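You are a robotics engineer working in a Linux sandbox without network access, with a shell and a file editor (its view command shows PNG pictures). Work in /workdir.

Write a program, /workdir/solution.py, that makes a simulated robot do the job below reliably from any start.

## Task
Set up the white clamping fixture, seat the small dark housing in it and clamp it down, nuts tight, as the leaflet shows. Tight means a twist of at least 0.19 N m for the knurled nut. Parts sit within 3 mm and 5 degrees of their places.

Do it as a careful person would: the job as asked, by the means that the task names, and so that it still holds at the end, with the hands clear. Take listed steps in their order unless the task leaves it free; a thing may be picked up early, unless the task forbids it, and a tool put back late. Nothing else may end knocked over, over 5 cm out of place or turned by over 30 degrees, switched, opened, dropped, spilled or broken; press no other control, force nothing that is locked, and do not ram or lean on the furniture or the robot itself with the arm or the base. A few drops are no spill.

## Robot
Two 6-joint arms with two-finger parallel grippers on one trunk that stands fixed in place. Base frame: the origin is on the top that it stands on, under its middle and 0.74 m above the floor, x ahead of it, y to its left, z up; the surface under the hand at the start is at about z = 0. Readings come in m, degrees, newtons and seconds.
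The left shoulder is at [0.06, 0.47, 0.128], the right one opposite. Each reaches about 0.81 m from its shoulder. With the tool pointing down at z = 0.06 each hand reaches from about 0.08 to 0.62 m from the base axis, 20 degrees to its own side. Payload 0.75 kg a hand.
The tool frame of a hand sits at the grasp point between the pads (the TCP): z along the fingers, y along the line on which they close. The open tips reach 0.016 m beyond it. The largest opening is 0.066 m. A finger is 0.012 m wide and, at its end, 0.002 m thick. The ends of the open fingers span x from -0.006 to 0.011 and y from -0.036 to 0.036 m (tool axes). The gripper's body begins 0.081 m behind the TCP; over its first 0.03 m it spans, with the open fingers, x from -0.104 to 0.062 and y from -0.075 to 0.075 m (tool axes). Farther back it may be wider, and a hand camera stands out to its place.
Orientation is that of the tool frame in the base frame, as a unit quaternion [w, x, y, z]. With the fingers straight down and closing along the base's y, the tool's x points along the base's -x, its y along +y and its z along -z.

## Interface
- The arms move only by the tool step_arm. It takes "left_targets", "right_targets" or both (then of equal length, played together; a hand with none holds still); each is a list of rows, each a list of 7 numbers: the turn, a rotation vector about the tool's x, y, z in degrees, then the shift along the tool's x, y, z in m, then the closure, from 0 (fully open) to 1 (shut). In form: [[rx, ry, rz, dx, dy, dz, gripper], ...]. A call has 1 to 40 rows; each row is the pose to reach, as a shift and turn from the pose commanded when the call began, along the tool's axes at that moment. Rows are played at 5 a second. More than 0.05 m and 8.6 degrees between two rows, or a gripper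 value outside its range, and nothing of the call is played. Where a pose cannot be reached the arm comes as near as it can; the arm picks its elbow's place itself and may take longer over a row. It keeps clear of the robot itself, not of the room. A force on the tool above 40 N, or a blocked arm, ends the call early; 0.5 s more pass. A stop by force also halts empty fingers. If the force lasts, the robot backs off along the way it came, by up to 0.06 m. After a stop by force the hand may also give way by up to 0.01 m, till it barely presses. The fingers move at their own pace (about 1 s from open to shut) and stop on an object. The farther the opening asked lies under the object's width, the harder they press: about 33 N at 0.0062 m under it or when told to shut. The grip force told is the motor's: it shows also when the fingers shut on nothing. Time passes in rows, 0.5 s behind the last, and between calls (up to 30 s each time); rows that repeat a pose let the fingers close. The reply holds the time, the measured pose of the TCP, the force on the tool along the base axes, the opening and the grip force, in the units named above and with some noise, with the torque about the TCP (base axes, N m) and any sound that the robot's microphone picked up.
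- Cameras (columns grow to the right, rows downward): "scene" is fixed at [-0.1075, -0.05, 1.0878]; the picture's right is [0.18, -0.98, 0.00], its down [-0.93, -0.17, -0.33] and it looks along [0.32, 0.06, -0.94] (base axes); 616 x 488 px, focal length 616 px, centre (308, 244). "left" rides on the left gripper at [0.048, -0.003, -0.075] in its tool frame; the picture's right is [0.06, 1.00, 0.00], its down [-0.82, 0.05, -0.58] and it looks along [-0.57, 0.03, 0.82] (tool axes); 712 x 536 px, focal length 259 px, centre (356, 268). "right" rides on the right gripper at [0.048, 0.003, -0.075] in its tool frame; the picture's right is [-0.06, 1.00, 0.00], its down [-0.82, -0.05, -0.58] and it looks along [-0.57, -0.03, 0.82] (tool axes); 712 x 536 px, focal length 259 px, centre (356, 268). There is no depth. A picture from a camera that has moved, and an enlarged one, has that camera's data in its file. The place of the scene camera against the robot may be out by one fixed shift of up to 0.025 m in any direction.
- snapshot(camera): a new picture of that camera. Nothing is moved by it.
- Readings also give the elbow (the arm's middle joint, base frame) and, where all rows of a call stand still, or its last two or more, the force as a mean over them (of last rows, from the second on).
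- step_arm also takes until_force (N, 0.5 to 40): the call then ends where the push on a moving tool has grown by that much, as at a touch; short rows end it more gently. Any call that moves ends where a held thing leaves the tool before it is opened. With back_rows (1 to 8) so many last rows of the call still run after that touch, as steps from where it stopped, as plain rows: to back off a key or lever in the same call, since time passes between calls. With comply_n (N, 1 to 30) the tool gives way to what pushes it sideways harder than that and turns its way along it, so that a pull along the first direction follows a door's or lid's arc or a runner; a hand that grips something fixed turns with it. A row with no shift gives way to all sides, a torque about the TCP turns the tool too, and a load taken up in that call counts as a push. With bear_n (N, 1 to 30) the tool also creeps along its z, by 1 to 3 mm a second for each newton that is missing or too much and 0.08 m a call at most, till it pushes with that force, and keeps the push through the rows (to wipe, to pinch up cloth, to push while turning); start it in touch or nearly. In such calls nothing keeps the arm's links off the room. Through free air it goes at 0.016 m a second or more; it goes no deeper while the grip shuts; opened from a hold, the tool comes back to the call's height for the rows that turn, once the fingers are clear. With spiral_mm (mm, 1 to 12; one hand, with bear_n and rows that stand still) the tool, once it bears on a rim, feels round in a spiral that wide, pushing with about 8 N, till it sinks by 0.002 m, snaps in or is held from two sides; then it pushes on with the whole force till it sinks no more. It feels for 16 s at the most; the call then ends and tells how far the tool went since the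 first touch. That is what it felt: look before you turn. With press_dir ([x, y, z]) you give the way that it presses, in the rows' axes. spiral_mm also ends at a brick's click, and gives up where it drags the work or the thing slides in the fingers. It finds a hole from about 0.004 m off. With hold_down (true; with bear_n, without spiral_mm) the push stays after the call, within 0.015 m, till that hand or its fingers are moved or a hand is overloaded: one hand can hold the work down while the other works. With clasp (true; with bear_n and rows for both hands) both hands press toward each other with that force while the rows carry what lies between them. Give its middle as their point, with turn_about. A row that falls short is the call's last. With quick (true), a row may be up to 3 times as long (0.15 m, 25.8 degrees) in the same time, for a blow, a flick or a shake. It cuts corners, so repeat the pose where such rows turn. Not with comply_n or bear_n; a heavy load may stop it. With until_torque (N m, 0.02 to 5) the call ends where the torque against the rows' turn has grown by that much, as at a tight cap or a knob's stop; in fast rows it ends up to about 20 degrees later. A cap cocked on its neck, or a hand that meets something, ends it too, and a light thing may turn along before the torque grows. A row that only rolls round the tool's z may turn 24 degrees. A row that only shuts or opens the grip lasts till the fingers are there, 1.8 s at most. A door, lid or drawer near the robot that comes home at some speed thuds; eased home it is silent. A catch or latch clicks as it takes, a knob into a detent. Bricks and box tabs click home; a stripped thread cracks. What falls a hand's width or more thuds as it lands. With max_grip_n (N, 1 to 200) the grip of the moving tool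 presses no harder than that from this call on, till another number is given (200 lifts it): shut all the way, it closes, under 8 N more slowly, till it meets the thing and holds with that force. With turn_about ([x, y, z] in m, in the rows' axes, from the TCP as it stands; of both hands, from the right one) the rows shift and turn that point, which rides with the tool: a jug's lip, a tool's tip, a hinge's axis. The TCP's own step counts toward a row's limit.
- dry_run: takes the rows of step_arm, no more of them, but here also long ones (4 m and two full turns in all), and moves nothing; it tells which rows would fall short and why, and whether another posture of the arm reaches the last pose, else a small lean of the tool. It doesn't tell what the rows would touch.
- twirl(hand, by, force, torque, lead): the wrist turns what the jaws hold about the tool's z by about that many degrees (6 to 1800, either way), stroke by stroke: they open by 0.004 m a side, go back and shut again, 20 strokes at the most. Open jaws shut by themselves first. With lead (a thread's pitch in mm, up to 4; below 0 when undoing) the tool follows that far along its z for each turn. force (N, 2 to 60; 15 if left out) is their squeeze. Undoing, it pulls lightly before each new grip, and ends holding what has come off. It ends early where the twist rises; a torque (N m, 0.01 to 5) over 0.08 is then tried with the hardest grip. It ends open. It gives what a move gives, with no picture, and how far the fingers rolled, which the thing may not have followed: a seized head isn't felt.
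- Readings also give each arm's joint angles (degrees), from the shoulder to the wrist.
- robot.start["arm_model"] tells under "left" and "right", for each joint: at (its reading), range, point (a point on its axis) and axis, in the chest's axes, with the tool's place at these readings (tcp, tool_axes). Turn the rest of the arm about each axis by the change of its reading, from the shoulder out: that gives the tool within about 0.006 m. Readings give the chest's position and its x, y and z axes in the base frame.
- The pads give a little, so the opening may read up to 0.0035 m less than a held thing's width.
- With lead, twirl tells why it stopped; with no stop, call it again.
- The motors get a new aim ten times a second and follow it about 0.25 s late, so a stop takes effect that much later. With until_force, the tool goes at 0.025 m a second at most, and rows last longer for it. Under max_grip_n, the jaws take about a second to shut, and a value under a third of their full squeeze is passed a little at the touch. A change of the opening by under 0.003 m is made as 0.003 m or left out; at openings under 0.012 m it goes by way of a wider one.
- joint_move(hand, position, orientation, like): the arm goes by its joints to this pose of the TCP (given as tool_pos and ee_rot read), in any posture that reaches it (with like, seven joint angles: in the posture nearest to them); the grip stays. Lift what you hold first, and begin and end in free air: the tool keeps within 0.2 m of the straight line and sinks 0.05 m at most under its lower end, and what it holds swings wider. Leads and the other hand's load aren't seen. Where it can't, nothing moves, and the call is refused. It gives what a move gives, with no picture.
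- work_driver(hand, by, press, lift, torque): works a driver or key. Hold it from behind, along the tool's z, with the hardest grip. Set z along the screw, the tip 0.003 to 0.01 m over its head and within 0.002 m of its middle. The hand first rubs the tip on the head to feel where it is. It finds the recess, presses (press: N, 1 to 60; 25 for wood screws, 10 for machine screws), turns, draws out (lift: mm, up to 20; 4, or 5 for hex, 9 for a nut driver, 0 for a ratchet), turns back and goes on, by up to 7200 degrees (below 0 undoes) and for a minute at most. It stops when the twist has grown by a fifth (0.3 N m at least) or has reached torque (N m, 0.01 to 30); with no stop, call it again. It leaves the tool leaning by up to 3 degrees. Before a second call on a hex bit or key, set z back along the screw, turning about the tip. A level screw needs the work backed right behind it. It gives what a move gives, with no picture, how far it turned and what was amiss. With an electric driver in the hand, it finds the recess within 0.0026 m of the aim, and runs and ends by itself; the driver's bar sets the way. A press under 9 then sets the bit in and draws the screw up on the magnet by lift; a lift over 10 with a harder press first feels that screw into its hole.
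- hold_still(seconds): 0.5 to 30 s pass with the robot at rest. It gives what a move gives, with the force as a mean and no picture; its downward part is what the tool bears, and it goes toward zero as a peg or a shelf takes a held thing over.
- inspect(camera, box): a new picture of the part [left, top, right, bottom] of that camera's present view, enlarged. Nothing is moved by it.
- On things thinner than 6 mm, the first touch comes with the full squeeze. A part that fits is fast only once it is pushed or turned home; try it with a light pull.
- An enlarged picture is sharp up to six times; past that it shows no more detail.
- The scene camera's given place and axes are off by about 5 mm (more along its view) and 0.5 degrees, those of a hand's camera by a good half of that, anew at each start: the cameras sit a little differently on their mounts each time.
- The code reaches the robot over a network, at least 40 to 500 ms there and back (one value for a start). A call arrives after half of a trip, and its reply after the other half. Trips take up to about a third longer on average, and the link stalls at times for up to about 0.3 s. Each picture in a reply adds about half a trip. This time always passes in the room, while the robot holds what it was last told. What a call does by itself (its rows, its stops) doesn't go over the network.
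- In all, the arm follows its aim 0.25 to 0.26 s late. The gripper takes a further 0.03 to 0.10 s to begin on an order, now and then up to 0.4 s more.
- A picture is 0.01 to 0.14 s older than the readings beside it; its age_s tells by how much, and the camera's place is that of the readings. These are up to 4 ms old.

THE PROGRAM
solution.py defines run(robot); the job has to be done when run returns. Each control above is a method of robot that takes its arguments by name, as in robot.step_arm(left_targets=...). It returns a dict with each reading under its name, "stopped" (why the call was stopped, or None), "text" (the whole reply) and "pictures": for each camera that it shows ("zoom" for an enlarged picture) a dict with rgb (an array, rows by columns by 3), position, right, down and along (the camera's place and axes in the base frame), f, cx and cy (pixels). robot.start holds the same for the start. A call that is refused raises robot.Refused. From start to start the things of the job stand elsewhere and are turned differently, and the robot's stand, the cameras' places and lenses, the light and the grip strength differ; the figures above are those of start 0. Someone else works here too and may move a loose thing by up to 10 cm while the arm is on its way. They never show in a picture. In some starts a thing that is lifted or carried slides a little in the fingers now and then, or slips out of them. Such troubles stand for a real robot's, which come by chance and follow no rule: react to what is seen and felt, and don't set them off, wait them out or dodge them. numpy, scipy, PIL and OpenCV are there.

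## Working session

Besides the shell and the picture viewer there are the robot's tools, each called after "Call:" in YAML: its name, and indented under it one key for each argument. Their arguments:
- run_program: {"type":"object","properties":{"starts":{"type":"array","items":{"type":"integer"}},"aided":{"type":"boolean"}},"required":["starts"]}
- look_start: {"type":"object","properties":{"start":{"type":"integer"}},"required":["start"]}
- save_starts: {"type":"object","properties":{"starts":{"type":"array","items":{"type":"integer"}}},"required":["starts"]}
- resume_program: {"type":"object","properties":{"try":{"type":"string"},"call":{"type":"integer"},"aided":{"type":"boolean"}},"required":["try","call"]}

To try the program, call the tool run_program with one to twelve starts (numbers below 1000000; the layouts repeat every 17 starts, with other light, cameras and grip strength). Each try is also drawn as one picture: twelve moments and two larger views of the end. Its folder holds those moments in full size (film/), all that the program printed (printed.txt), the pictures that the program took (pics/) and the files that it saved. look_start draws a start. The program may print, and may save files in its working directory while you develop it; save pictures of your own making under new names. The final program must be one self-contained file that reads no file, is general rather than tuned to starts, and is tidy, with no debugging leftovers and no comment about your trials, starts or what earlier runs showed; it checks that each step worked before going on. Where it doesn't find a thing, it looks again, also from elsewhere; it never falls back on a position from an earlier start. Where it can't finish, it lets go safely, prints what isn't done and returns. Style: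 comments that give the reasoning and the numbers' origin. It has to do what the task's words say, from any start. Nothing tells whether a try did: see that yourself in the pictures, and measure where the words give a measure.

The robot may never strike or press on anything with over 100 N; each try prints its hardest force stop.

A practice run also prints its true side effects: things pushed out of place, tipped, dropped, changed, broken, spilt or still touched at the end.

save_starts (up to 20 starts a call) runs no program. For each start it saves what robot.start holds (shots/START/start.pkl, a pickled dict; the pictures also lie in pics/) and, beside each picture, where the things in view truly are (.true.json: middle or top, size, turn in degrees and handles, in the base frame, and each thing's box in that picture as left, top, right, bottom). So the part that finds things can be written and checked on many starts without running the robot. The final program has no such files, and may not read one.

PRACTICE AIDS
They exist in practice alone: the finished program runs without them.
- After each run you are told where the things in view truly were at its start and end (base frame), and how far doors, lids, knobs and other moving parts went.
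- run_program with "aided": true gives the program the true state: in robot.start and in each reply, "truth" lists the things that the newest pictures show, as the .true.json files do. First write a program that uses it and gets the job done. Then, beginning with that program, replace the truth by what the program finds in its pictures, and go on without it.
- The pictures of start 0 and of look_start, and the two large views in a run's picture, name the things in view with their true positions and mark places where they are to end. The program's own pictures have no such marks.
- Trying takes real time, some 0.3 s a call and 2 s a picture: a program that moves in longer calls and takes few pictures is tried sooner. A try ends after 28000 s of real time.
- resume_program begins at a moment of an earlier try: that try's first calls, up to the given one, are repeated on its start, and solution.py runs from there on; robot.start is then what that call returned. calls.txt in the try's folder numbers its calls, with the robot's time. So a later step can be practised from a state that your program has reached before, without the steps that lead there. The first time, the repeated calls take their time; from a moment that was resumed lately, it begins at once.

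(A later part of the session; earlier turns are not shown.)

```bash
cd /workdir; cat src/c_things.py src/d_arm.py
```

```text
# ---------------------------------------------------------------- the things of the job
# All sizes are in mm and were measured in enlarged pictures of the parts. A part's frame sits in the
# middle of its underside, with x along its length; the fixture's sits on the bench between the studs.

STUDS = [(x, y) for y in (78, -78) for x in (29, -29)]
STUD_TOP, PLATE_TOP, BLOCK_TOP = 173, 20, 89
CUP_HOLE = (-8, -8.3)
NOSE = (5.5, -8.2)
TIP = np.array([3.5, 0, 16]) * MM  # midway between the fingertips, in the tool's frame


def fixture_shape():
    solids = [(slab(70, 175, 8, (0, PLATE_TOP - 0.6), (0, -49)), Shape.UNSEEN)]
    solids += [(lathe([(3.5, PLATE_TOP), (3.5, PLATE_TOP + 3)], bolt, 12), Shape.DARK)
               for bolt in itertools.product((-58, 58), (-212, 114))]
    solids += [(box((-40, 40), (y - 9, y + 9), (PLATE_TOP, BLOCK_TOP)), Shape.ANY) for y in (-78, 78)]
    for stud in STUDS:
        solids += [(lathe([(3.8, BLOCK_TOP), (3.8, 155.5)], stud, 16), Shape.ANY),
                   (lathe([(4, 155), (4, 170.5), (3, STUD_TOP)], stud, 16), Shape.ANY)]
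    return Shape(solids, [(rounded_box(70, 175, 8, PLATE_TOP, (0, -49)), Z, Shape.BRIGHT),
                          (ring(10.1, PLATE_TOP - 0.6, CUP_HOLE), Z, Shape.DARK),
                          (ring(20.8, PLATE_TOP - 0.6, (-5.3, -168.6)), Z, Shape.DARK)])


def strap_shape(thickness, colour, *extra):
    """A 78 x 14 mm strap with two stud holes; seen from either face."""
    holes = [(ring(4.9, z, (x, 0)), side, Shape.ANY) for x in (-29, 29) for z, side in ((thickness, Z), (0, -Z))]
    return Shape([(slab(38.75, 6.75, 2, (0, thickness)), Shape.COLOUR), *extra], holes, colour)


def saddle_shape():
    horn = np.array([(x, y, z) for x, z in ((0, 6), (18, 24), (21, 24), (21, 6)) for y in (-7, 7)], float)
    return strap_shape(6, 'blue', (horn, Shape.COLOUR), (horn * (-1, 1, 1), Shape.COLOUR))


FLANGE = np.array([(-21.5, 50.8), (-5.5, 50.8), (1.5, 49.2), (36.5, 32.6), (40.3, 29), (45.2, 18.5), (46.3, 13),
                   (46.3, -14), (44.8, -19.5), (40, -29.5), (36.8, -32.3), (2, -50), (-3, -51), (-21, -51),
                   (-25.5, -49.7), (-44.2, -30.5), (-49.3, -18.5), (-50.7, -12), (-50.7, 11), (-49.2, 17.5),
                   (-42.8, 32), (-39.8, 36), (-26.5, 49)])
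OPENING = np.array([(-18, 43), (-6, 43), (-1.5, 41.8), (31.5, 26.3), (34.3, 23.5), (37.3, 16.8), (38.2, 12),
                    (38.2, -12.5), (37.2, -17), (34.6, -23), (32, -25.5), (0, -42), (-4, -43.1), (-18.5, -43.1),
                    (-22, -42), (-37, -26), (-41.6, -17), (-42.8, -11), (-42.8, 11), (-41.8, 15.5), (-36.5, 27),
                    (-34, 30.3), (-22, 41.8)])


def housing_shape():
    """Black on the whole, so only the bright machined flange and its two lugs count as edges."""
    long_lug = np.array([(-50.7, -7.5), (-60, -7.3), (-70, -3.3), (-72.2, 0), (-70, 3.2), (-60, 7.1), (-50.7, 7.4)])
    short_lug = np.array([(46.3, 7.5), (55.7, 7.4), (61.6, 5.3), (63.6, 0), (61.6, -5.1), (55.7, -7.1), (46.3, -7.4)])
    outline = np.vstack([FLANGE[:7], short_lug, FLANGE[7:18], long_lug, FLANGE[18:]])
    bowl = np.vstack([at_level(FLANGE, 119.6), at_level(0.95 * FLANGE, 85), ring(24, 45, NOSE, 12)])
    tubes = lathe([(19, -84), (19, 84)], n=12)[:, [2, 1, 0]] + (0, 0, 100)
    solids = [bowl, tubes, lathe([(20, 0), (22, 45)], NOSE, 12)]
    return Shape([(solid, Shape.UNSEEN) for solid in solids],
                 [(at_level(outline, 120), Z, Shape.BRIGHT), (at_level(OPENING, 120), Z, Shape.DARK)])


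def finger_shape(gap):
    """Both fingers in the tool frame: a wedge that thins to the tip, and the bow at its root."""
    wedge = np.array([(8.5, 0, 16), (-1.5, 0, 16), (8.5, 1.5, 16), (-1.5, 1.5, 16),
                      (21.7, 4.3, -41), (22.5, 17.6, -40), (-18.9, 2.5, -58), (-18.9, 22, -58)])
    bow = np.array([(x, y, z) for x, z in ((22, -41), (27.5, -46), (28.5, -53), (26, -80), (-20, -80), (-20, -56))
                    for y in (2.5, 28)])
    return Shape([((solid + (0, gap / MM / 2, 0)) * (1, side, 1), contrast)
                  for solid, contrast in ((wedge, Shape.DARK), (bow, Shape.UNSEEN)) for side in (1, -1)])


LOW = 0.045  # the housing's bowl spreads out above this height; all other parts are lower


class Kind:
    """A kind of part.

    width: across the grip. tips: height of the fingertips over its underside. symmetry: how many turns about
    its upright axis look alike. sure: the share of its outline that a picture has to confirm.
    """

    def __init__(self, name, count, shape, width, tips, symmetry, sure):
        self.name, self.count, self.shape, self.sure = name, count, shape, sure
        self.width, self.tips = width * MM, tips * MM
        self.gap = min(self.width + (22 if symmetry == 1 else 14) * MM, 0.066)  # of the fingers on their way down
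        self.size = 2 * length(shape.corners[:, :2]).max()
        self.foot = length(shape.corners[shape.corners[:, 2] <= LOW, :2]).max()
        self.height = shape.corners[:, 2].max()
        self.round = symmetry > 2
        self.turns = pose(rot(Z, np.arange(symmetry) * 2 * np.pi / symmetry))


ROUND = 24  # a round part is tried in steps of 15 degrees
CUP = Kind('locating cup', 1, Shape([(lathe([(26.8, 10), (26.8, 28.6)]), Shape.UNSEEN), (lathe([(9.8, 0), (9.8, 10)]), Shape.UNSEEN)],
                                    [(ring(26.6, 29), Z, Shape.ANY), (ring(22.2, 29), Z, Shape.ANY)]), 54, 16, ROUND, 0.6)
PAD = Kind('nose pad', 1, Shape([(lathe([(19.5, 0), (19.5, 3)]), Shape.COLOUR)], [(ring(5.7, 3), Z, Shape.ANY)], 'red'), 39, 0, ROUND, 0.4)
PACKING = Kind('packing piece', 2, strap_shape(6, 'amber'), 14, 0, 2, 0.45)
SADDLE = Kind('vee saddle', 2, saddle_shape(), 14, 0, 2, 0.45)
HOUSING = Kind('housing', 1, housing_shape(), 8, 104, 1, 0.6)
BAR = Kind('clamp bar', 2, strap_shape(12, 'amber'), 14, 4.5, 2, 0.45)
WASHER = Kind('thick washer', 4, Shape([(lathe([(11, 0), (11, 4.5), (10.5, 5)]), Shape.UNSEEN)],
                                       [(ring(10.6, 5), Z, Shape.ANY), (ring(4.7, 4.9), Z, Shape.ANY)]), 22, 0, ROUND, 0.8)
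NUT = Kind('knurled nut', 4, Shape([(lathe([(12.9, 4), (12.9, 18.3), (12.4, 19)]), Shape.ANY), (lathe([(9, 0), (9, 4)]), Shape.UNSEEN)],
                                   [(ring(12.4, 19), Z, Shape.ANY), (ring(4.6, 18.8), Z, Shape.ANY)]), 25.5, 3, ROUND, 0.62)
KINDS = CUP, PAD, PACKING, SADDLE, HOUSING, BAR, WASHER, NUT
STRAPS = PACKING, SADDLE, BAR

FIXTURE = fixture_shape()
# What is fixed round the fixture, in its frame: the pad's rack with its pedestal, the packing pieces' rack, the
# walls behind and to the left, and the next station with its own parts and leaflet.
NEXT_STATION = -330
BENCH_EDGE = -45  # in the base frame; the mat ends just behind the robot's pole
STATION = Shape([(solid, Shape.UNSEEN) for solid in (
    box((45, 115), (157, 289), (0, 12)), lathe([(15, 0), (15, 22)], (80, 257), 12), box((-45, 0), (172, 262), (0, 8)),
    box((365, 500), (-1200, 1100), (0, 900)), box((-700, 500), (995, 1100), (0, 900)),
    box((-48, 72), (-390, -335), (0, 65)), box((-150, 60), (-1200, -420), (0, 60)), box((60, 160), (-1200, -435), (0, 130)),
    np.array([(x, y, z) for x, z in ((140, 0), (290, 270), (365, 0)) for y in (-1200, -455)], float))])
# The leaflet is an A3 board that leans back by 30 degrees on a stand; its frame sits in the middle of its foot.
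LEAFLET = Shape([(np.array([(x + back, y, z) for x, z in ((0, 5), (150, 265)) for back in (0, 2) for y in (-212, 212)], float),
                  Shape.BRIGHT), (np.array([(x, y, z) for x, z in ((4, 0), (154, 260), (200, 0)) for y in (-205, 205)], float),
                                  Shape.UNSEEN)])
# The robot's own pole, which leans back, and the feet of its arms, in the base frame.
STAND = Shape([(solid, Shape.UNSEEN) for solid in (
    lathe([(44, 0), (44, 12), (28, 40)], n=12), np.vstack([ring(20, 0, n=12), ring(20, 600, (-180, 0), 12)]),
    *[lathe(profile, (60, y), 12) for y in (-470, 470) for profile in ([(108, 0), (108, 15)], [(72, 0), (72, 150)])])])


class Part:
    """One part and where it is. held: its pose in the tool's frame while it is carried."""

    def __init__(self, kind, T, score=1.0):
        self.kind, self.T, self.score = kind, T, score
        self.held = None
        self.doubts = 0  # how often a close look has found nothing here
        self.handed_over_by = None  # the arm that has put it down for the other one
        self.failed_grips = []  # the tool's axes


class Seat:
    """Where a part belongs, in the fixture's frame.

    Heights are those of the part's underside: at the hover it is free of everything, at the entry it meets
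    what guides it, and at the release the fingers let go.
    """

    def __init__(self, kind, centre, z, entry, hover=None, release=None, yaw=0):
        self.kind, self.T = kind, pose(rot(Z, yaw * DEG), np.r_[centre, z] * MM)
        self.entry = (entry - z) * MM
        self.hover = self.entry + 14 * MM if hover is None else (hover - z) * MM
        self.release = 0.5 * MM if release is None else (release - z) * MM


THREAD_START, THREAD_LEAD = 168.3 * MM, 1.25 * MM  # a nut slides this far down its M8 stud without being turned

# In the leaflet's order. The fingers don't fit into the cup, so the pad is let go in its mouth; over a packing
# piece the hand's body would come down on the studs, so it slides the last 4 mm by itself.
SEATS = [Seat(CUP, CUP_HOLE, 11, PLATE_TOP), Seat(PAD, CUP_HOLE, 24.5, 40, release=40),
         *[Seat(PACKING, (0, y), BLOCK_TOP, STUD_TOP, release=BLOCK_TOP + 4) for y in (78, -78)],
         *[Seat(SADDLE, (0, y), 95, STUD_TOP, release=97) for y in (78, -78)],
         Seat(HOUSING, (0.2, -2.8), 27, 39, hover=105, yaw=-90),
         *[Seat(BAR, (0, y), 143.5, STUD_TOP, release=144.5) for y in (78, -78)],
         *[Seat(WASHER, stud, 155.5, STUD_TOP, release=159) for stud in STUDS],
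         *[Seat(NUT, stud, 160, STUD_TOP, release=167) for stud in STUDS]]


# ---------------------------------------------------------------- one arm

class Link:
    """The connection to the robot; keeps the newest readings."""

    def __init__(self, robot):
        self.robot, self.state = robot, robot.start

    def call(self, name, **arguments):
        try:
            reply = getattr(self.robot, name)(**arguments)
        except self.robot.Refused as refusal:
            raise Trouble(f'{name} was refused: {refusal}') from None
        if 'left_tool_pos' in reply:
            self.state = reply
        return reply

    def picture(self, camera, box=None):
        if box is None:
            return self.call('snapshot', camera=camera)['pictures'][camera]
        return self.call('inspect', camera=camera, box=[int(round(v)) for v in box])['pictures']['zoom']


def camera_pose(picture):
    left, _, right = np.linalg.svd(np.c_[picture['right'], picture['down'], picture['along']])
    return pose(left @ right, picture['position'])


class Arm:
    """Kinematics, calibration and motion of one arm.

    Joint vectors are in rad, in the order waist, shoulder, elbow, roll, pitch, spin, with the left
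    arm's mirrored joints counted like the right one's. Link sizes are those of arm_model.
    """
    UPPER = np.array([0.05955, 0, 0.3])
    FOREARM = 0.3
    HAND = 0.1997
    OPENING = 0.066
    # Calibration: joint offsets, sag of shoulder and elbow per N m, turn and shift of the camera on its mount.
    SPREAD = np.r_[[2 * DEG] * 6, 0.03 * DEG, 0.15 * DEG, [0.3 * DEG] * 3, [3 * MM] * 3]

    def __init__(self, link, side):
        self.link, self.side = link, side
        self.outward = 1 if side == 'left' else -1
        self.sign = np.array([-1, 1, 1, -1, 1, -1]) if side == 'left' else np.ones(6)
        # A little inside the joints' ranges. The elbow is straight at 11 degrees, the wrist's axes line up at
        # pitch 0, and the robot won't turn a waist more than 77 degrees toward its trunk.
        self.low = np.array([-75.5 if side == 'left' else -120, -95, 20, -100, 15, -168]) * DEG
        self.high = np.array([120 if side == 'left' else 75.5, 68, 166, 100, 122, 168]) * DEG
        start = link.robot.start
        self.shoulder = np.round(np.array(start['arm_model'][side]['point'][1]) + start['chest position'], 3)
        self.aim = self.joints()
        self.aim_known = False
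        self.closure = 0.0
        self.mount = inverse(self.chain(self.aim)[0]) @ camera_pose(start['pictures'][side])
        self.mount[:3, 3] = np.array([47.6, -2.9 * self.outward, -75.4]) * MM
        self.lens = start['pictures'][side]
        self.calibration = np.zeros(len(self.SPREAD))
        self.tips_seen = None  # the point between the fingertips, in the camera's frame
        self.bias = np.zeros(6)
        self.part = None

    # -- kinematics

    def chain(self, q):
        """Tool pose, a point on each joint's axis, and the axes."""
        waist = rot(Z, q[..., 0])
        upper = waist @ rot(Y, q[..., 1])
        fore = upper @ rot(Y, q[..., 2])
        rolled = fore @ rot(Z, q[..., 3])
        tool = rolled @ rot(Y, q[..., 4]) @ rot(Z, q[..., 5])
        elbow = self.shoulder + upper @ self.UPPER
        wrist = elbow + self.FOREARM * fore[..., 2]
        return (pose(tool, wrist + self.HAND * tool[..., 2]), [self.shoulder, self.shoulder, elbow, wrist, wrist, wrist],
                [Z, waist[..., 1], waist[..., 1], fore[..., 2], rolled[..., 1], tool[..., 2]])

    def jacobian(self, q, point=(0, 0, 0)):
        """Turn of the tool and shift of a point on it, for each joint."""
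        T, points, joint_axes = self.chain(q)
        return np.hstack([joint_axes, np.cross(joint_axes, apply(T, point) - points)]).T

    @staticmethod
    def weight(q):
        """The links' moments about shoulder and elbow, in N m."""
        at_elbow = 3.5 * np.sin(q[..., 1] + q[..., 2])
        return at_elbow + 6.2 * np.sin(q[..., 1] + 11.2 * DEG), at_elbow

    def bend(self, q, calibration):
        """What the true joints differ from the readings: fixed offsets, and sag under the links' weight."""
        sag = np.zeros_like(q)
        sag[..., 1:3] = np.stack(self.weight(q), -1) * calibration[6:8]
        return calibration[:6] + sag

    def tool(self, q=None, calibration=None):
        """The true pose of the tool at the given readings, or now."""
        q = self.joints() if q is None else q
        return self.chain(q + self.bend(q, self.calibration if calibration is None else calibration))[0]

    def camera_on_tool(self, calibration=None):
        return nudged(self.mount, (self.calibration if calibration is None else calibration)[8:])

    def solve(self, T):
        """The readings at which the tool truly has this pose (elbow up). See ease for whether it can."""
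        wrist = place(T) - self.HAND * T[..., :3, 2] - self.shoulder
        upper, crank = length(self.UPPER), np.arctan2(self.UPPER[0], self.UPPER[2])
        fold = np.arccos(np.clip((length(wrist) ** 2 - upper ** 2 - self.FOREARM ** 2) / (2 * upper * self.FOREARM), -1, 1))
        waist = np.arctan2(wrist[..., 1], wrist[..., 0])
        shoulder = (np.arctan2(length(wrist[..., :2]), wrist[..., 2]) - crank
                    - np.arctan2(self.FOREARM * np.sin(fold), upper + self.FOREARM * np.cos(fold)))
        rest = (rot(Z, waist) @ rot(Y, shoulder + fold + crank)).swapaxes(-1, -2) @ axes(T)
        q = np.stack([waist, shoulder, fold + crank, np.arctan2(rest[..., 1, 2], rest[..., 0, 2]),
                      tilt(rest), np.arctan2(rest[..., 2, 1], -rest[..., 2, 0])], -1)
        return q - self.bend(q, self.calibration)

    def ease(self, q):
        """1 or more where all joints are comfortably far from their ends, below zero where the pose is out of reach."""
        return np.minimum((q - self.low) / [5, 8, 22, 12, 12, 15], (self.high - q) / [5, 6, 12, 12, 8, 15]).min(-1) / DEG

    def guarded(self, q, hand):
        """Whether the robot would refuse these readings because points of the hand come too near the arm's foot or the pole.

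        The guard's sizes were mapped with dry_run. It goes by the readings, not by where the hand truly is.
        """
        points = apply(self.chain(q)[0], hand)
        x, y, z = np.moveaxis(points, -1, 0)
        return ((length((points - self.shoulder)[..., :2]) < 0.117) & (z < 0.087)
                | (np.hypot(x, y) < 0.054) & (z < 0.07) | (np.hypot(x + 0.39 * z, y) < 0.046)).any(-1)

    def within(self, q):
        return np.clip(q, self.low - 0.5 * DEG, self.high + 0.5 * DEG)

    def stretch(self, T):
        """Readings for a stack of poses. To get to a place that is too far, the tool leans outward as much as it has to."""
        q = self.solve(T)
        far = q[:, 2] < self.low[2]
        if far.any():
            across = unit(np.cross(place(T[far]) - self.shoulder, Z))
            lean = np.zeros(far.sum())
            for step in 20 * DEG / 2 ** np.arange(10):
                q[far] = self.solve(pose(rot(across, lean) @ axes(T[far]), place(T[far])))
                lean = np.clip(lean + np.where(q[far, 2] < self.low[2], step, -step), 0, None)
        return self.within(q)

    def straight(self, T, start=None):
        """Joint readings along the straight line to a pose, as near as the joints' ranges allow."""
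        start = self.tool() if start is None else start
        move = difference(T, start)
        count = 1 + int(max(length(move[3:]) / 0.01, length(move[:3]) / (3 * DEG)))
        return self.stretch(nudged(start, np.outer(np.arange(1, count + 1) / count, move)))

    @staticmethod
    def swing(start, end):
        """Joint readings along the straight line in joint space."""
        return np.linspace(start, end, 2 + int((np.abs(end - start) * [3, 3, 2, 1, 1, 0.5]).max() / (4 * DEG)))[1:]

    # -- readings

    def read(self, name):
        return self.link.state[f'{self.side}_{name}']

    def joints(self):
        """The joint readings (0.1 degree steps), refined by the finer reading of the tool's place."""
        q = np.array(self.read('joint angles'))[[0, 1, 3, 4, 5, 6]] * self.sign * DEG
        told = pose(from_quaternion(self.read('ee_rot')), self.read('tool_pos'))
        weight = 1 / np.r_[[0.04 * DEG] * 3, [0.1 * MM] * 3]
        A = np.vstack([self.jacobian(q) * weight[:, None], np.eye(6) / (0.03 * DEG)])
        return q + np.linalg.lstsq(A, np.r_[difference(told, self.chain(q)[0]) * weight, np.zeros(6)], rcond=None)[0]

    @property
    def gap(self):
        return self.read('finger_gap')

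    # -- motion

    def play(self, aims, gap=None, **options):
        """Plays joint aims, one a row, with the fingers asked to this gap, or one for each. Returns why it stopped, or None."""
        closures = np.full(len(aims), self.closure if gap is None else np.clip(1 - np.array(gap) / self.OPENING, 0, 1))
        aims = np.vstack([self.aim, aims])
        moves = difference(self.chain(aims[1:])[0], self.chain(aims[:-1])[0])
        # A row may go 0.05 m and 8.6 degrees, or 24 degrees if the wrist alone spins.
        pieces = np.where(np.diff(aims[:, :5], axis=0).any(1), np.maximum(length(moves[:, :3]) / (8 * DEG), length(moves[:, 3:]) / 0.046),
                          np.abs(np.diff(aims[:, 5])) / (23.5 * DEG)).astype(int) + 1
        aims = np.vstack([np.linspace(a, b, n + 1)[1:] for a, b, n in zip(aims, aims[1:], pieces)])
        closures = np.repeat(closures, pieces)
        for first in range(0, len(aims), 40):
            chunk = slice(first, first + 40)
            steps = inverse(self.chain(self.aim)[0]) @ self.chain(aims[chunk])[0]
            rows = np.c_[rotvec(axes(steps)) / DEG, place(steps), closures[chunk]].round(6)
            reply = self.link.call('step_arm', **{f'{self.side}_targets': rows.tolist()}, **options)
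            self.aim, self.closure = aims[chunk][-1], closures[chunk][-1]
            short = [str(text) for key, text in reply.items() if key.startswith(f'{self.side} hand')]
            if reply['stopped'] or short:
                self.lose_aim()
                return reply['stopped'] or short[0]
        return None

    def spun(self, angle):
        """The present aim with the wrist's spin at this angle."""
        return np.r_[self.aim[:5], angle]

    def lose_aim(self):
        """Rows count from the commanded pose. After a stop that pose is only known to be near the readings."""
        self.aim, self.aim_known, self.bias = self.joints(), False, np.zeros(6)

    def renew_aim(self):
        """In free air, joint_move gives the arm a commanded pose that is known exactly."""
        if not self.aim_known:
            T = self.chain(self.aim)[0]
            self.link.call('joint_move', hand=self.side, position=place(T).tolist(), orientation=to_quaternion(axes(T)))
            self.aim_known, self.bias = True, np.zeros(6)

    def droop(self, q):
        """The part of the links' weight that the motors leave to their springs, as an angle to aim higher by."""
        at_shoulder, at_elbow = self.weight(q)
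        droop = np.zeros_like(q)
        droop[..., 1], droop[..., 2] = 0.55 - 0.17 * at_shoulder - 0.16 * at_elbow, 1.19 - 0.49 * at_elbow
        return droop * DEG

    def band(self, q):
        """How far friction leaves each joint behind its aim. At waist and shoulder it grows with the arm's reach."""
        reach = length(self.chain(q)[1][3][..., :2] - self.shoulder[:2])
        return (np.array([0.16, 0.1, 0.45, 0.15, 0.13, 0.25]) + np.multiply.outer(reach, [0.3, 1.05, 0, 0, 0, 0])) * DEG

    def pace(self, path, step, turn):
        """Resamples a joint path into rows of at most this length and turn, slowing toward both ends."""
        poses = self.chain(path)[0]
        moves = difference(poses[1:], poses[:-1])
        run = np.r_[0, np.cumsum(np.maximum(length(moves[:, 3:]) / step, length(moves[:, :3]) / turn) + 1e-9)]
        speeds = np.ones(1)
        while speeds.sum() < run[-1]:
            k = np.arange(len(speeds) + 1)
            speeds = np.minimum(1, np.minimum(0.5 * (k + 1), 0.15 * 2.0 ** np.minimum(k[::-1], 5)))
        at = np.cumsum(speeds) / speeds.sum() * run[-1]
        return np.array([np.interp(at, run, joint) for joint in path.T]).T

    def follow(self, path, step=0.035, turn=6.5 * DEG, gap=None, free=True):
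        """Moves through these joint readings, each aim leading by the joint's lag. Returns why it stopped, or None.

        free: nothing is touched on the way, so what is left over at the end can be learnt from.
        """
        start = anchor = self.joints()
        rows = self.pace(np.vstack([start, path]), step, turn)
        way, travel, lead, aims = np.zeros(6), np.zeros(6), self.aim - start, []
        for q, band, droop in zip(rows, self.band(rows), self.droop(rows)):
            moving = np.abs(q - anchor) > 0.04 * DEG
            travel = np.where(moving, np.where(np.sign(q - anchor) == way, travel, 0) + np.abs(q - anchor), travel)
            way = np.where(moving, np.sign(q - anchor), way)
            anchor = np.where(moving, q, anchor)
            lead = np.where(way != 0, self.bias + droop + way * band, lead)
            aims.append(np.clip(q + lead, self.low - 1.3 * DEG, self.high + 1.3 * DEG))
        # An aim that stays ahead makes its joint creep on, so most of that lead is taken back on arrival.
        stopped = self.play(aims + [aims[-1], aims[-1] - 0.7 * way * band], gap)
        if free and not stopped:
            missed = np.clip(rows[-1] - self.joints(), -DEG, DEG)
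            note('lag', side=self.side, lead=self.aim - self.joints(), held=self.part and self.part.kind.name, q=rows[-1], missed=missed, way=way, travel=travel, bias=self.bias, band=band, known=self.aim_known, step=step)  # DEV
            self.bias = self.bias + 0.6 * missed * (travel > 0.5 * DEG)
        return stopped

    def line(self, T, step=0.02, **options):
        return self.follow(self.straight(T), step, **options)

    def trim(self, T, point, tolerance):
        """Brings a point of the tool over where it is at pose T. The wrist alone does it: its friction costs least."""
        for _ in range(3):
            q = self.joints()
            error = np.r_[difference(T, self.tool(q))[2], (apply(T, point) - apply(self.tool(q), point))[:2]]
            note('trim', error=error)  # DEV
            if length(error[1:]) < tolerance and abs(error[0]) < tolerance / 0.04:
                break
            scale = np.array([0.04, 1, 1])  # a turn counts as much as it moves the end of a strap
            A = np.vstack([self.jacobian(q, point)[2:5, 3:] * scale[:, None], 0.008 * np.eye(3)])
            change = np.linalg.lstsq(A, np.r_[error * scale, 0, 0, 0], rcond=None)[0]
            if self.follow([self.within(q + np.r_[0, 0, 0, np.clip(change, -2 * DEG, 2 * DEG)])], free=False):
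                break

    def grip(self, gap):
        return self.play([self.aim], gap)
```

```bash
cd /workdir; cat src/e_room.py src/f_see.py
```

```text
# ---------------------------------------------------------------- room to move

def hand_points(gap):
    """Points on the hand's lower surfaces (tool frame), close enough that no stud slips between them."""
    def face(xs, ys, z, spacing=7):
        return box(*[np.linspace(a, b, 2 + int((b - a) / spacing)) for a, b in (xs, ys)], [z])

    body = [face((-20, 33), (-76, 76), -73), face((-20, 33), (-76, 76), -102, 30),  # the fingers' rail
            face((33, 63), (-8, 8), -75), face((63, 63), (-8, 8), -96),  # the hand camera
            face((-110, -27), (-24, 24), -103), face((-110, -110), (-24, 24), -143, 16),  # the box on the other side
            ring(36, -140, n=8), ring(40, -200, n=8)]  # the wrist
    finger = [face((-1.5 - 0.24 * up, 8.5 + 0.24 * up), (0, 1.5 + 0.29 * up), 16 - up, 9) for up in (0, 5, 12, 22, 35, 50)]
    finger = np.vstack(finger + [face((-20, 28.5), (3, 28), -46, 9)]) + (0, gap / MM / 2, 0)
    return np.vstack(body + [finger, finger * (1, -1, 1)]) * MM


class Relief:
    """A map of how high things stand on the bench; tells how much room an arm has."""
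    CELL = 2 * MM
    CORNER = np.array([-0.2, -0.8])
    SIZE = (500, 800)
    MARGINS = np.array([0, 2, 4, 6, 10, 16]) * MM

    def __init__(self, things):
        top = np.zeros(self.SIZE, np.float32)
        for shape, T in things:
            for (corners, _), faces in zip(shape.solids, shape.faces):
                corners, planes = apply(T, corners), faces @ inverse(T)
                cells = self.cells(corners)
                first, last = cells.min(0), cells.max(0) + 1
                inside = np.zeros(last - first, np.uint8)
                cv2.fillConvexPoly(inside, cv2.convexHull((cells - first)[:, ::-1].astype(np.int32)), 1)
                under = np.argwhere(inside) + first
                roofs = planes[planes[:, 2] > 0.1]
                heights = (-((self.CORNER + under * self.CELL) @ roofs[:, :2].T + roofs[:, 3]) / roofs[:, 2]).min(1)
                np.maximum.at(top, tuple(under.T), np.minimum(heights, corners[:, 2].max()))
        self.maps = [cv2.dilate(top, cv2.getStructuringElement(cv2.MORPH_ELLIPSE, (1 + 2 * round(margin / self.CELL),) * 2))
                     for margin in self.MARGINS]

    @classmethod
    def cells(cls, points):
        return np.clip(np.rint((points[..., :2] - cls.CORNER) / cls.CELL).astype(int), 0, np.array(cls.SIZE) - 1)

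    def height(self, point):
        return float(self.maps[0][tuple(self.cells(point))])

    def room(self, arm, q, gap, load=None):
        """For each posture, how far the arm and its load stay from everything (16 mm at most); -1 mm if they touch.

        The fingertips need room only to their sides: they are meant to come down to what a part lies on.
        """
        T, (shoulder, _, elbow, wrist, *_), _ = arm.chain(q + arm.bend(q, arm.calibration))
        own = hand_points(gap)
        upright = np.clip((0.01 - own[:, 2]) / 0.03, 0, 1)
        # Upper arm and forearm are some 60 mm thick; their undersides are what could touch.
        share = np.linspace(0, 1, 16)[:, None]
        links = np.concatenate([(shoulder + share * (elbow - shoulder)[:, None])[:, 8:],
                                elbow[:, None] + share * (wrist - elbow)[:, None]], 1)
        across = 0.022 * unit(np.cross(Z, wrist - shoulder))[:, None]
        points = [apply(T, own)] + [links + k * across - 0.035 * Z for k in (-1, 0, 1)]
        points = np.concatenate(points + ([apply(T, load)] if load is not None else []), 1)
        upright = np.r_[upright, np.ones(points.shape[1] - len(own))]
        rows, columns = np.moveaxis(self.cells(points), -1, 0)
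        cells, heights = rows * self.SIZE[1] + columns, points[..., 2] + (1 - upright) * 1.5 * MM
        room, clear = np.full(len(q), -MM), np.flatnonzero(~arm.guarded(q, own[::3]))
        for margin, top in zip(self.MARGINS, self.maps):
            clear = clear[(heights[clear] - margin * upright >= top.take(cells[clear])).all(1)]
            room[clear] = margin
        return room

    def route(self, arm, end):
        """A joint path to these readings: straight up, across and straight down, no higher than it has to be."""
        start = arm.joints()
        A, B = arm.tool(start), arm.tool(end)
        load = None if arm.part is None else apply(arm.part.held, arm.part.kind.shape.skin)
        gap = max(arm.gap, (1 - arm.closure) * arm.OPENING)
        wanted = self.room(arm, np.array([start, end]), gap, load)
        best, lowest = None, min(A[2, 3], B[2, 3])
        if apart(A, B) > 0.1:
            lowest = max(lowest, 0.085)  # over any small part that the pictures have missed
        for pull, rise in itertools.product((1, 0.8, 0.6), np.arange(0, 0.36, 0.03)):
            level = lowest + rise
            up, down = (np.vstack([q, arm.straight(raised(T, level - T[2, 3]), T)]) if level > T[2, 3] else q[None]
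                        for q, T in ((start, A), (end, B)))
            middle = arm.tool((up[-1] + down[-1]) / 2)
            middle = arm.within(arm.solve(shifted(middle, (pull - 1) * (place(middle) - arm.shoulder) * (1, 1, 0))))
            across = np.vstack([arm.swing(up[-1], middle), arm.swing(middle, down[-1])])
            path = np.vstack([up, across, down[::-1]])
            # Near its two ends the path can't have more room than the ends themselves have.
            tips = place(arm.tool(path))
            need = np.minimum(self.MARGINS[-1], np.minimum(*[room + 0.25 * np.maximum(length((tips - place(T))[:, :2]) - 0.01, 0)
                                                           for room, T in zip(wanted, (A, B))]))
            lack = (need - self.room(arm, path, gap, load)).max()
            if best is None or lack < best[0]:
                best = lack, path, self.room(arm, path, gap, load).min()
            if lack <= 3 * MM:
                break
        if best[2] < min(wanted.min(), 2 * MM):
            raise Trouble('no free way for the arm')
        return best[1]


# ---------------------------------------------------------------- finding things in a picture

class TopView:
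    """A picture redrawn as seen from straight above, true to scale for whatever lies at the given level."""
    BENCH = np.array([(-0.12, -0.62), (0.66, 0.62)])

    def __init__(self, view, level, cell):
        frame = view.on_level(box((0, view.size[0]), (0, view.size[1]), [0])[:, :2], level)[:, :2]
        self.corner, far = np.clip([frame.min(0), frame.max(0)], *self.BENCH)
        self.level, self.cell = level, cell
        shape = np.maximum(2, (far - self.corner) // cell).astype(int)
        pixels, depth = view.project(self.point(np.indices(shape).reshape(2, -1).T))
        self.pixels = pixels.reshape(*shape, 2).astype(np.float32)
        grain = (depth / view.f).reshape(shape)  # the size of one of the picture's pixels, cell by cell
        self.seen = view.shows(pixels).reshape(shape) & (grain > 0.02 / view.f) & (grain < 1.6 * cell)
        self.blur = 0.4 * cell / np.median(grain[self.seen]) if self.seen.any() else 0

    def point(self, cells):
        return at_level(self.corner + np.atleast_2d(cells) * self.cell, self.level)

    def redraw(self, image):
        if self.blur > 0.6:
            image = cv2.GaussianBlur(image, (0, 0), self.blur)
        return cv2.remap(image, self.pixels, None, cv2.INTER_LINEAR, borderMode=cv2.BORDER_REPLICATE)

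    def stencil(self, reach):
        """The x and y of a square of cells round a middle one."""
        n = int(reach / self.cell) + 1
        return (np.indices((2 * n + 1,) * 2) - n) * self.cell

    def match(self, image, *terms):
        """For each cell, a sum of weighted means of the image round it; what isn't seen counts as zero."""
        kernel = sum(factor * weights / np.abs(weights).sum() for factor, weights in terms)
        return cv2.filter2D((image * self.seen).astype(np.float32), -1, kernel.astype(np.float32), borderType=cv2.BORDER_CONSTANT)

    def oblongs(self, image, half_x, half_y, border, yaws):
        """How much an oblong stands out from its border, cell by cell, and at which yaw it does most."""
        x, y = self.stencil(np.hypot(half_x, half_y) + border)
        scores = []
        for yaw in yaws:
            out = np.maximum(np.abs(x * np.cos(yaw) + y * np.sin(yaw)) - half_x, np.abs(y * np.cos(yaw) - x * np.sin(yaw)) - half_y)
            scores.append(self.match(image, (1, out < 0), (-0.7, (out > 0) & (out < border))))
        return np.max(scores, 0), yaws[np.argmax(scores, 0)]

    def circles(self, image, radii):
        """How well edges run along circles of these radii round each cell, be they bright on dark or dark on bright."""
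        dx, dy = (cv2.Sobel(image, cv2.CV_32F, *order) / 8 for order in ((0, 1), (1, 0)))
        xx, yy, xy = (dx * dx).sum(2), (dy * dy).sum(2), (dx * dy).sum(2)
        strength = xx + yy + 4.0 ** 2
        x, y = self.stencil(max(radii) + 2 * self.cell)
        twice = 2 * np.arctan2(y, x)
        bands = [np.exp(-((np.hypot(x, y) - radius) / (0.7 * self.cell)) ** 2) for radius in radii]
        return 2 / np.pi * np.min([self.match((xx - yy) / strength, (1, band * np.cos(twice)))
                                   + self.match(2 * xy / strength, (1, band * np.sin(twice))) for band in bands], 0)

    def peaks(self, score, least, spacing, count):
        """The cells with the highest scores, no two closer than the spacing."""
        score, found = score.astype(np.float32), []
        while len(found) < count and score.max() >= least:
            found.append(np.unravel_index(score.argmax(), score.shape))
            cv2.circle(score, tuple(map(int, found[-1][::-1])), int(spacing / self.cell), -1, -1)
        return found


def mat_chroma(picture):
    """The colour of the green mat as this camera shows it. A cast trades red for blue and leaves their sum."""
    view = View(picture, pose())
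    red, blue = view.chroma()
    green = (red + blue < -0.32) & (np.abs(red - blue) < 0.6) & (view.smooth[..., 1] > 40)
    return (np.median(red[green]), np.median(blue[green])) if green.any() else (-0.2, -0.2)


def find_fixture(view, expected=None):
    """The plate is a white oblong of known size; blocks, studs and holes confirm it and tell which way round it is."""
    top = TopView(view, PLATE_TOP * MM, 5 * MM)
    grey, mat = view.smooth.mean(2), view.colour('mat') > 0.5
    if not mat.any():
        return Fit(pose())
    white = np.clip(grey / np.median(grey[mat]) - 1, 0, 1)
    score, yaws = top.oblongs(top.redraw(white), 70 * MM, 175 * MM, 20 * MM, np.arange(0, 180, 6) * DEG)
    guesses = [pose(rot(Z, yaws[cell] + turn), top.point(cell)[0]) @ pose(p=np.array([0, 49 + along, -PLATE_TOP]) * MM)
               for cell in top.peaks(score, 0.1, 0.1, 6) for turn in (0, np.pi) for along in (-30, 0, 30)]
    if expected is not None:
        # An arm that is not yet calibrated points up to some 10 degrees off.
        guesses += [shifted(expected, shift) for shift in box((-0.03, 0, 0.03), (-0.03, 0, 0.03), [0])]
        guesses = [T for T in guesses if apart(T, expected) < 0.12 and abs(wrap(heading(T) - heading(expected))) < 20 * DEG]
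    fits = [fit_shape(FIXTURE, view, T, [3 * DEG, 3 * DEG, 6 * DEG, 0.03, 0.03, 0.02], (20, 14, 10, 7, 5, 3, 2)) for T in guesses]
    return max(fits, key=lambda fit: fit.support * min(fit.points, 250), default=Fit(pose()))


def find_leaflet(view, fixture):
    """The leaflet stands somewhere behind the fixture."""
    fits = [fit_shape(LEAFLET, view, fixture @ pose(p=shift * MM), [1e-3, 1e-3, 0.1, 0.03, 0.05, 1e-3], (24, 16, 12, 8, 5, 3))
            for shift in box((125, 165), range(0, 330, 30), [0])]
    return max(fits, key=lambda fit: fit.support * min(fit.points, 100))


def likely_places(view, kind):
    """Where the picture may show the top of such a part if it stood on the mat: point, yaw and how well it matches."""
    colour = kind.shape.colour
    if colour and view.colour(colour).sum() < 20:
        return []
    if kind in STRAPS:
        top = TopView(view, 7 * MM, 2 * MM)
        score, yaws = top.oblongs(top.redraw(view.colour(colour)), 39 * MM, 6.5 * MM, 8 * MM, np.arange(0, 180, 6) * DEG)
        return [(top.point(cell)[0], yaws[cell], score[cell]) for cell in top.peaks(score, 0.45, 0.04, 6)]
    if kind is HOUSING:
        # A bright flange round a dark hollow.
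        top = TopView(view, kind.height, 3 * MM)
        radius = np.hypot(*top.stencil(0.05))
        score = top.match(top.redraw(np.log(view.smooth.mean(2) + 20)), (1, (radius > 0.041) & (radius < 0.05)), (-1, radius < 0.037))
        whole = top.match(top.seen, (1, radius < 0.05)) > 0.9
        return [(top.point(cell)[0], 0, 1) for cell in top.peaks(score * whole, 0.5, 0.05, 2)]
    if kind is PAD:
        top = TopView(view, 12 * MM, 2 * MM)
        radius = np.hypot(*top.stencil(0.03))
        score = top.match(top.redraw(view.colour(colour)), (1, radius < 0.019), (-0.7, (radius > 0.023) & (radius < 0.03)))
        return [(top.point(cell)[0], 0, score[cell]) for cell in top.peaks(score, 0.4, 0.04, 2)]
    # Steel rings: round edges, with none of the bench's colours between them.
    top = TopView(view, kind.height, 1 * MM)
    radii = [length(line[0, :2]) for line, _, _ in kind.shape.rims]
    radius = np.hypot(*top.stencil(max(radii)))
    grey = 1 - np.max([view.colour(name) for name in View.COLOURS], 0)
    score = top.circles(top.redraw(view.smooth), radii) * top.match(top.redraw(grey), (1, (radius > min(radii)) & (radius < max(radii))))
    return [(top.point(cell)[0], 0, score[cell]) for cell in top.peaks(score, 0.3, 0.015, kind.count + 4)]


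def fit_part(view, kind, guesses, spread, expected=None):
    """The best of the fits that begin at these poses."""
    sizes = {HOUSING: (8, 5, 3, 2, 1.2, 0.8), NUT: (3, 2, 1.5, 1.2), WASHER: (3, 2, 1.2, 0.8)}.get(kind, (3, 2, 1.2, 0.8, 0.6))
    fits = [fit_shape(kind.shape, view, T, spread, view.pixels_for(sizes, apply(T, kind.height * Z)), expected) for T in guesses]
    return max(fits, key=lambda fit: fit.support)


def fit_resting(view, kind, point, yaw, ground, closely):
    """Fits a part that is seen at this point and rests on the mat, a rack or the plate."""
    pixel = view.project(point)[0]
    middle = min(kind.height, 7 * MM) if kind in STRAPS else kind.height
    # Down the line of sight, till the part would meet what is under it.
    levels = np.arange(24, -1, -2) * MM
    floors = [ground.height(view.on_level(pixel, level + middle)[0]) for level in levels]
    floor = next((floor for floor, level in zip(floors, levels) if level - MM <= floor < 0.03), 0)
    if kind is HOUSING:
        floor = min(floor, 8 * MM)  # on the plate it stands in the waiting hole
    T = pose(rot(Z, yaw), np.r_[view.on_level(pixel, floor + middle)[0, :2], floor])
    if kind is HOUSING:
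        T = fit_part(view, kind, T @ pose(rot(Z, np.arange(0, 360, 20) * DEG)), [0.002, 0.002, 0.2, 0.006, 0.006, 0.004]).T
    slant = 0.01 if closely else 0.002
    fit = fit_part(view, kind, [T], [slant, slant, 0.2, 0.005, 0.005, 0.004 if kind is HOUSING else 0.0015])
    if kind in STRAPS and fit.support < (0.85 if closely else 0.5) or kind is PAD and closely and fit.support < 0.7:
        # It may lean on a rack, and a strap may lie on its side.
        rolled = pose(rot(Z, np.arange(0, 360, 45) * DEG) @ rot(X, 30 * DEG) if kind is PAD else
                      rot(Z, yaw) @ rot(X, np.array([0, 20, -20, 45, -45, 68, -68, 90, -90]) * DEG))
        middle = min(kind.height / 2, 6 * MM) * Z
        guesses = [shifted(R, view.on_level(pixel, level - (apply(R, kind.shape.corners - middle)[:, 2]).min())[0] - apply(R, middle))
                   for R in rolled for level in {0, floor / 2, floor, 3 * MM}]
        leaning = fit_part(view, kind, guesses, [0.15, 0.15, 0.15, 0.005, 0.005, 0.004])
        fit = leaning if leaning.support > fit.support + 0.05 else fit
    lowest = apply(fit.T, kind.shape.corners)[:, 2].min()
    if lowest < 0:
        fit.T = shifted(fit.T, (view.eye - place(fit.T)) * lowest / (fit.T[2, 3] - view.eye[2]))
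    return fit


def redness(view, T, kind):
    """Of an amber strap's face. Brass shows about 0.58, the yellow of a bar about 0.4."""
    pixels = view.project(apply(T, box(np.linspace(-0.02, 0.02, 21), (-0.003, 0, 0.003), [kind.height])))[0]
    column, row = np.rint(pixels[view.shows(pixels)]).astype(int).T
    amber = view.colour('amber')[row, column] > 0.5
    return np.median(view.chroma()[0][row, column][amber]) if amber.any() else 0.48


def find_parts(view, kind, ground, closely=False, lenience=0):
    """All parts of a kind that the picture shows, the surest first. ground: the relief of what they may lie on."""
    parts = []
    for point, yaw, match in likely_places(view, kind):
        fit = fit_resting(view, kind, point, yaw, ground, closely)
        score = fit.support
        if kind.shape.colour and not closely:
            score = (match + fit.support) / 2  # from afar the colour tells as much as the outline
        if kind in (PACKING, BAR):
            other = BAR if kind is PACKING else PACKING
            lead = fit.support - fit_resting(view, other, point, yaw, ground, closely).support
            if lead * (2 if closely else 0.5) + 6 * (redness(view, fit.T, kind) - 0.48) * (1 if kind is PACKING else -1) < 0:
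                continue
        note('found', kind=kind.name, T=fit.T, support=fit.support, match=match, closely=closely)  # DEV
        if score >= kind.sure - lenience and fit.points >= 16:
            parts.append(Part(kind, fit.T, score * match))
    return sorted(parts, key=lambda part: -part.score)
```

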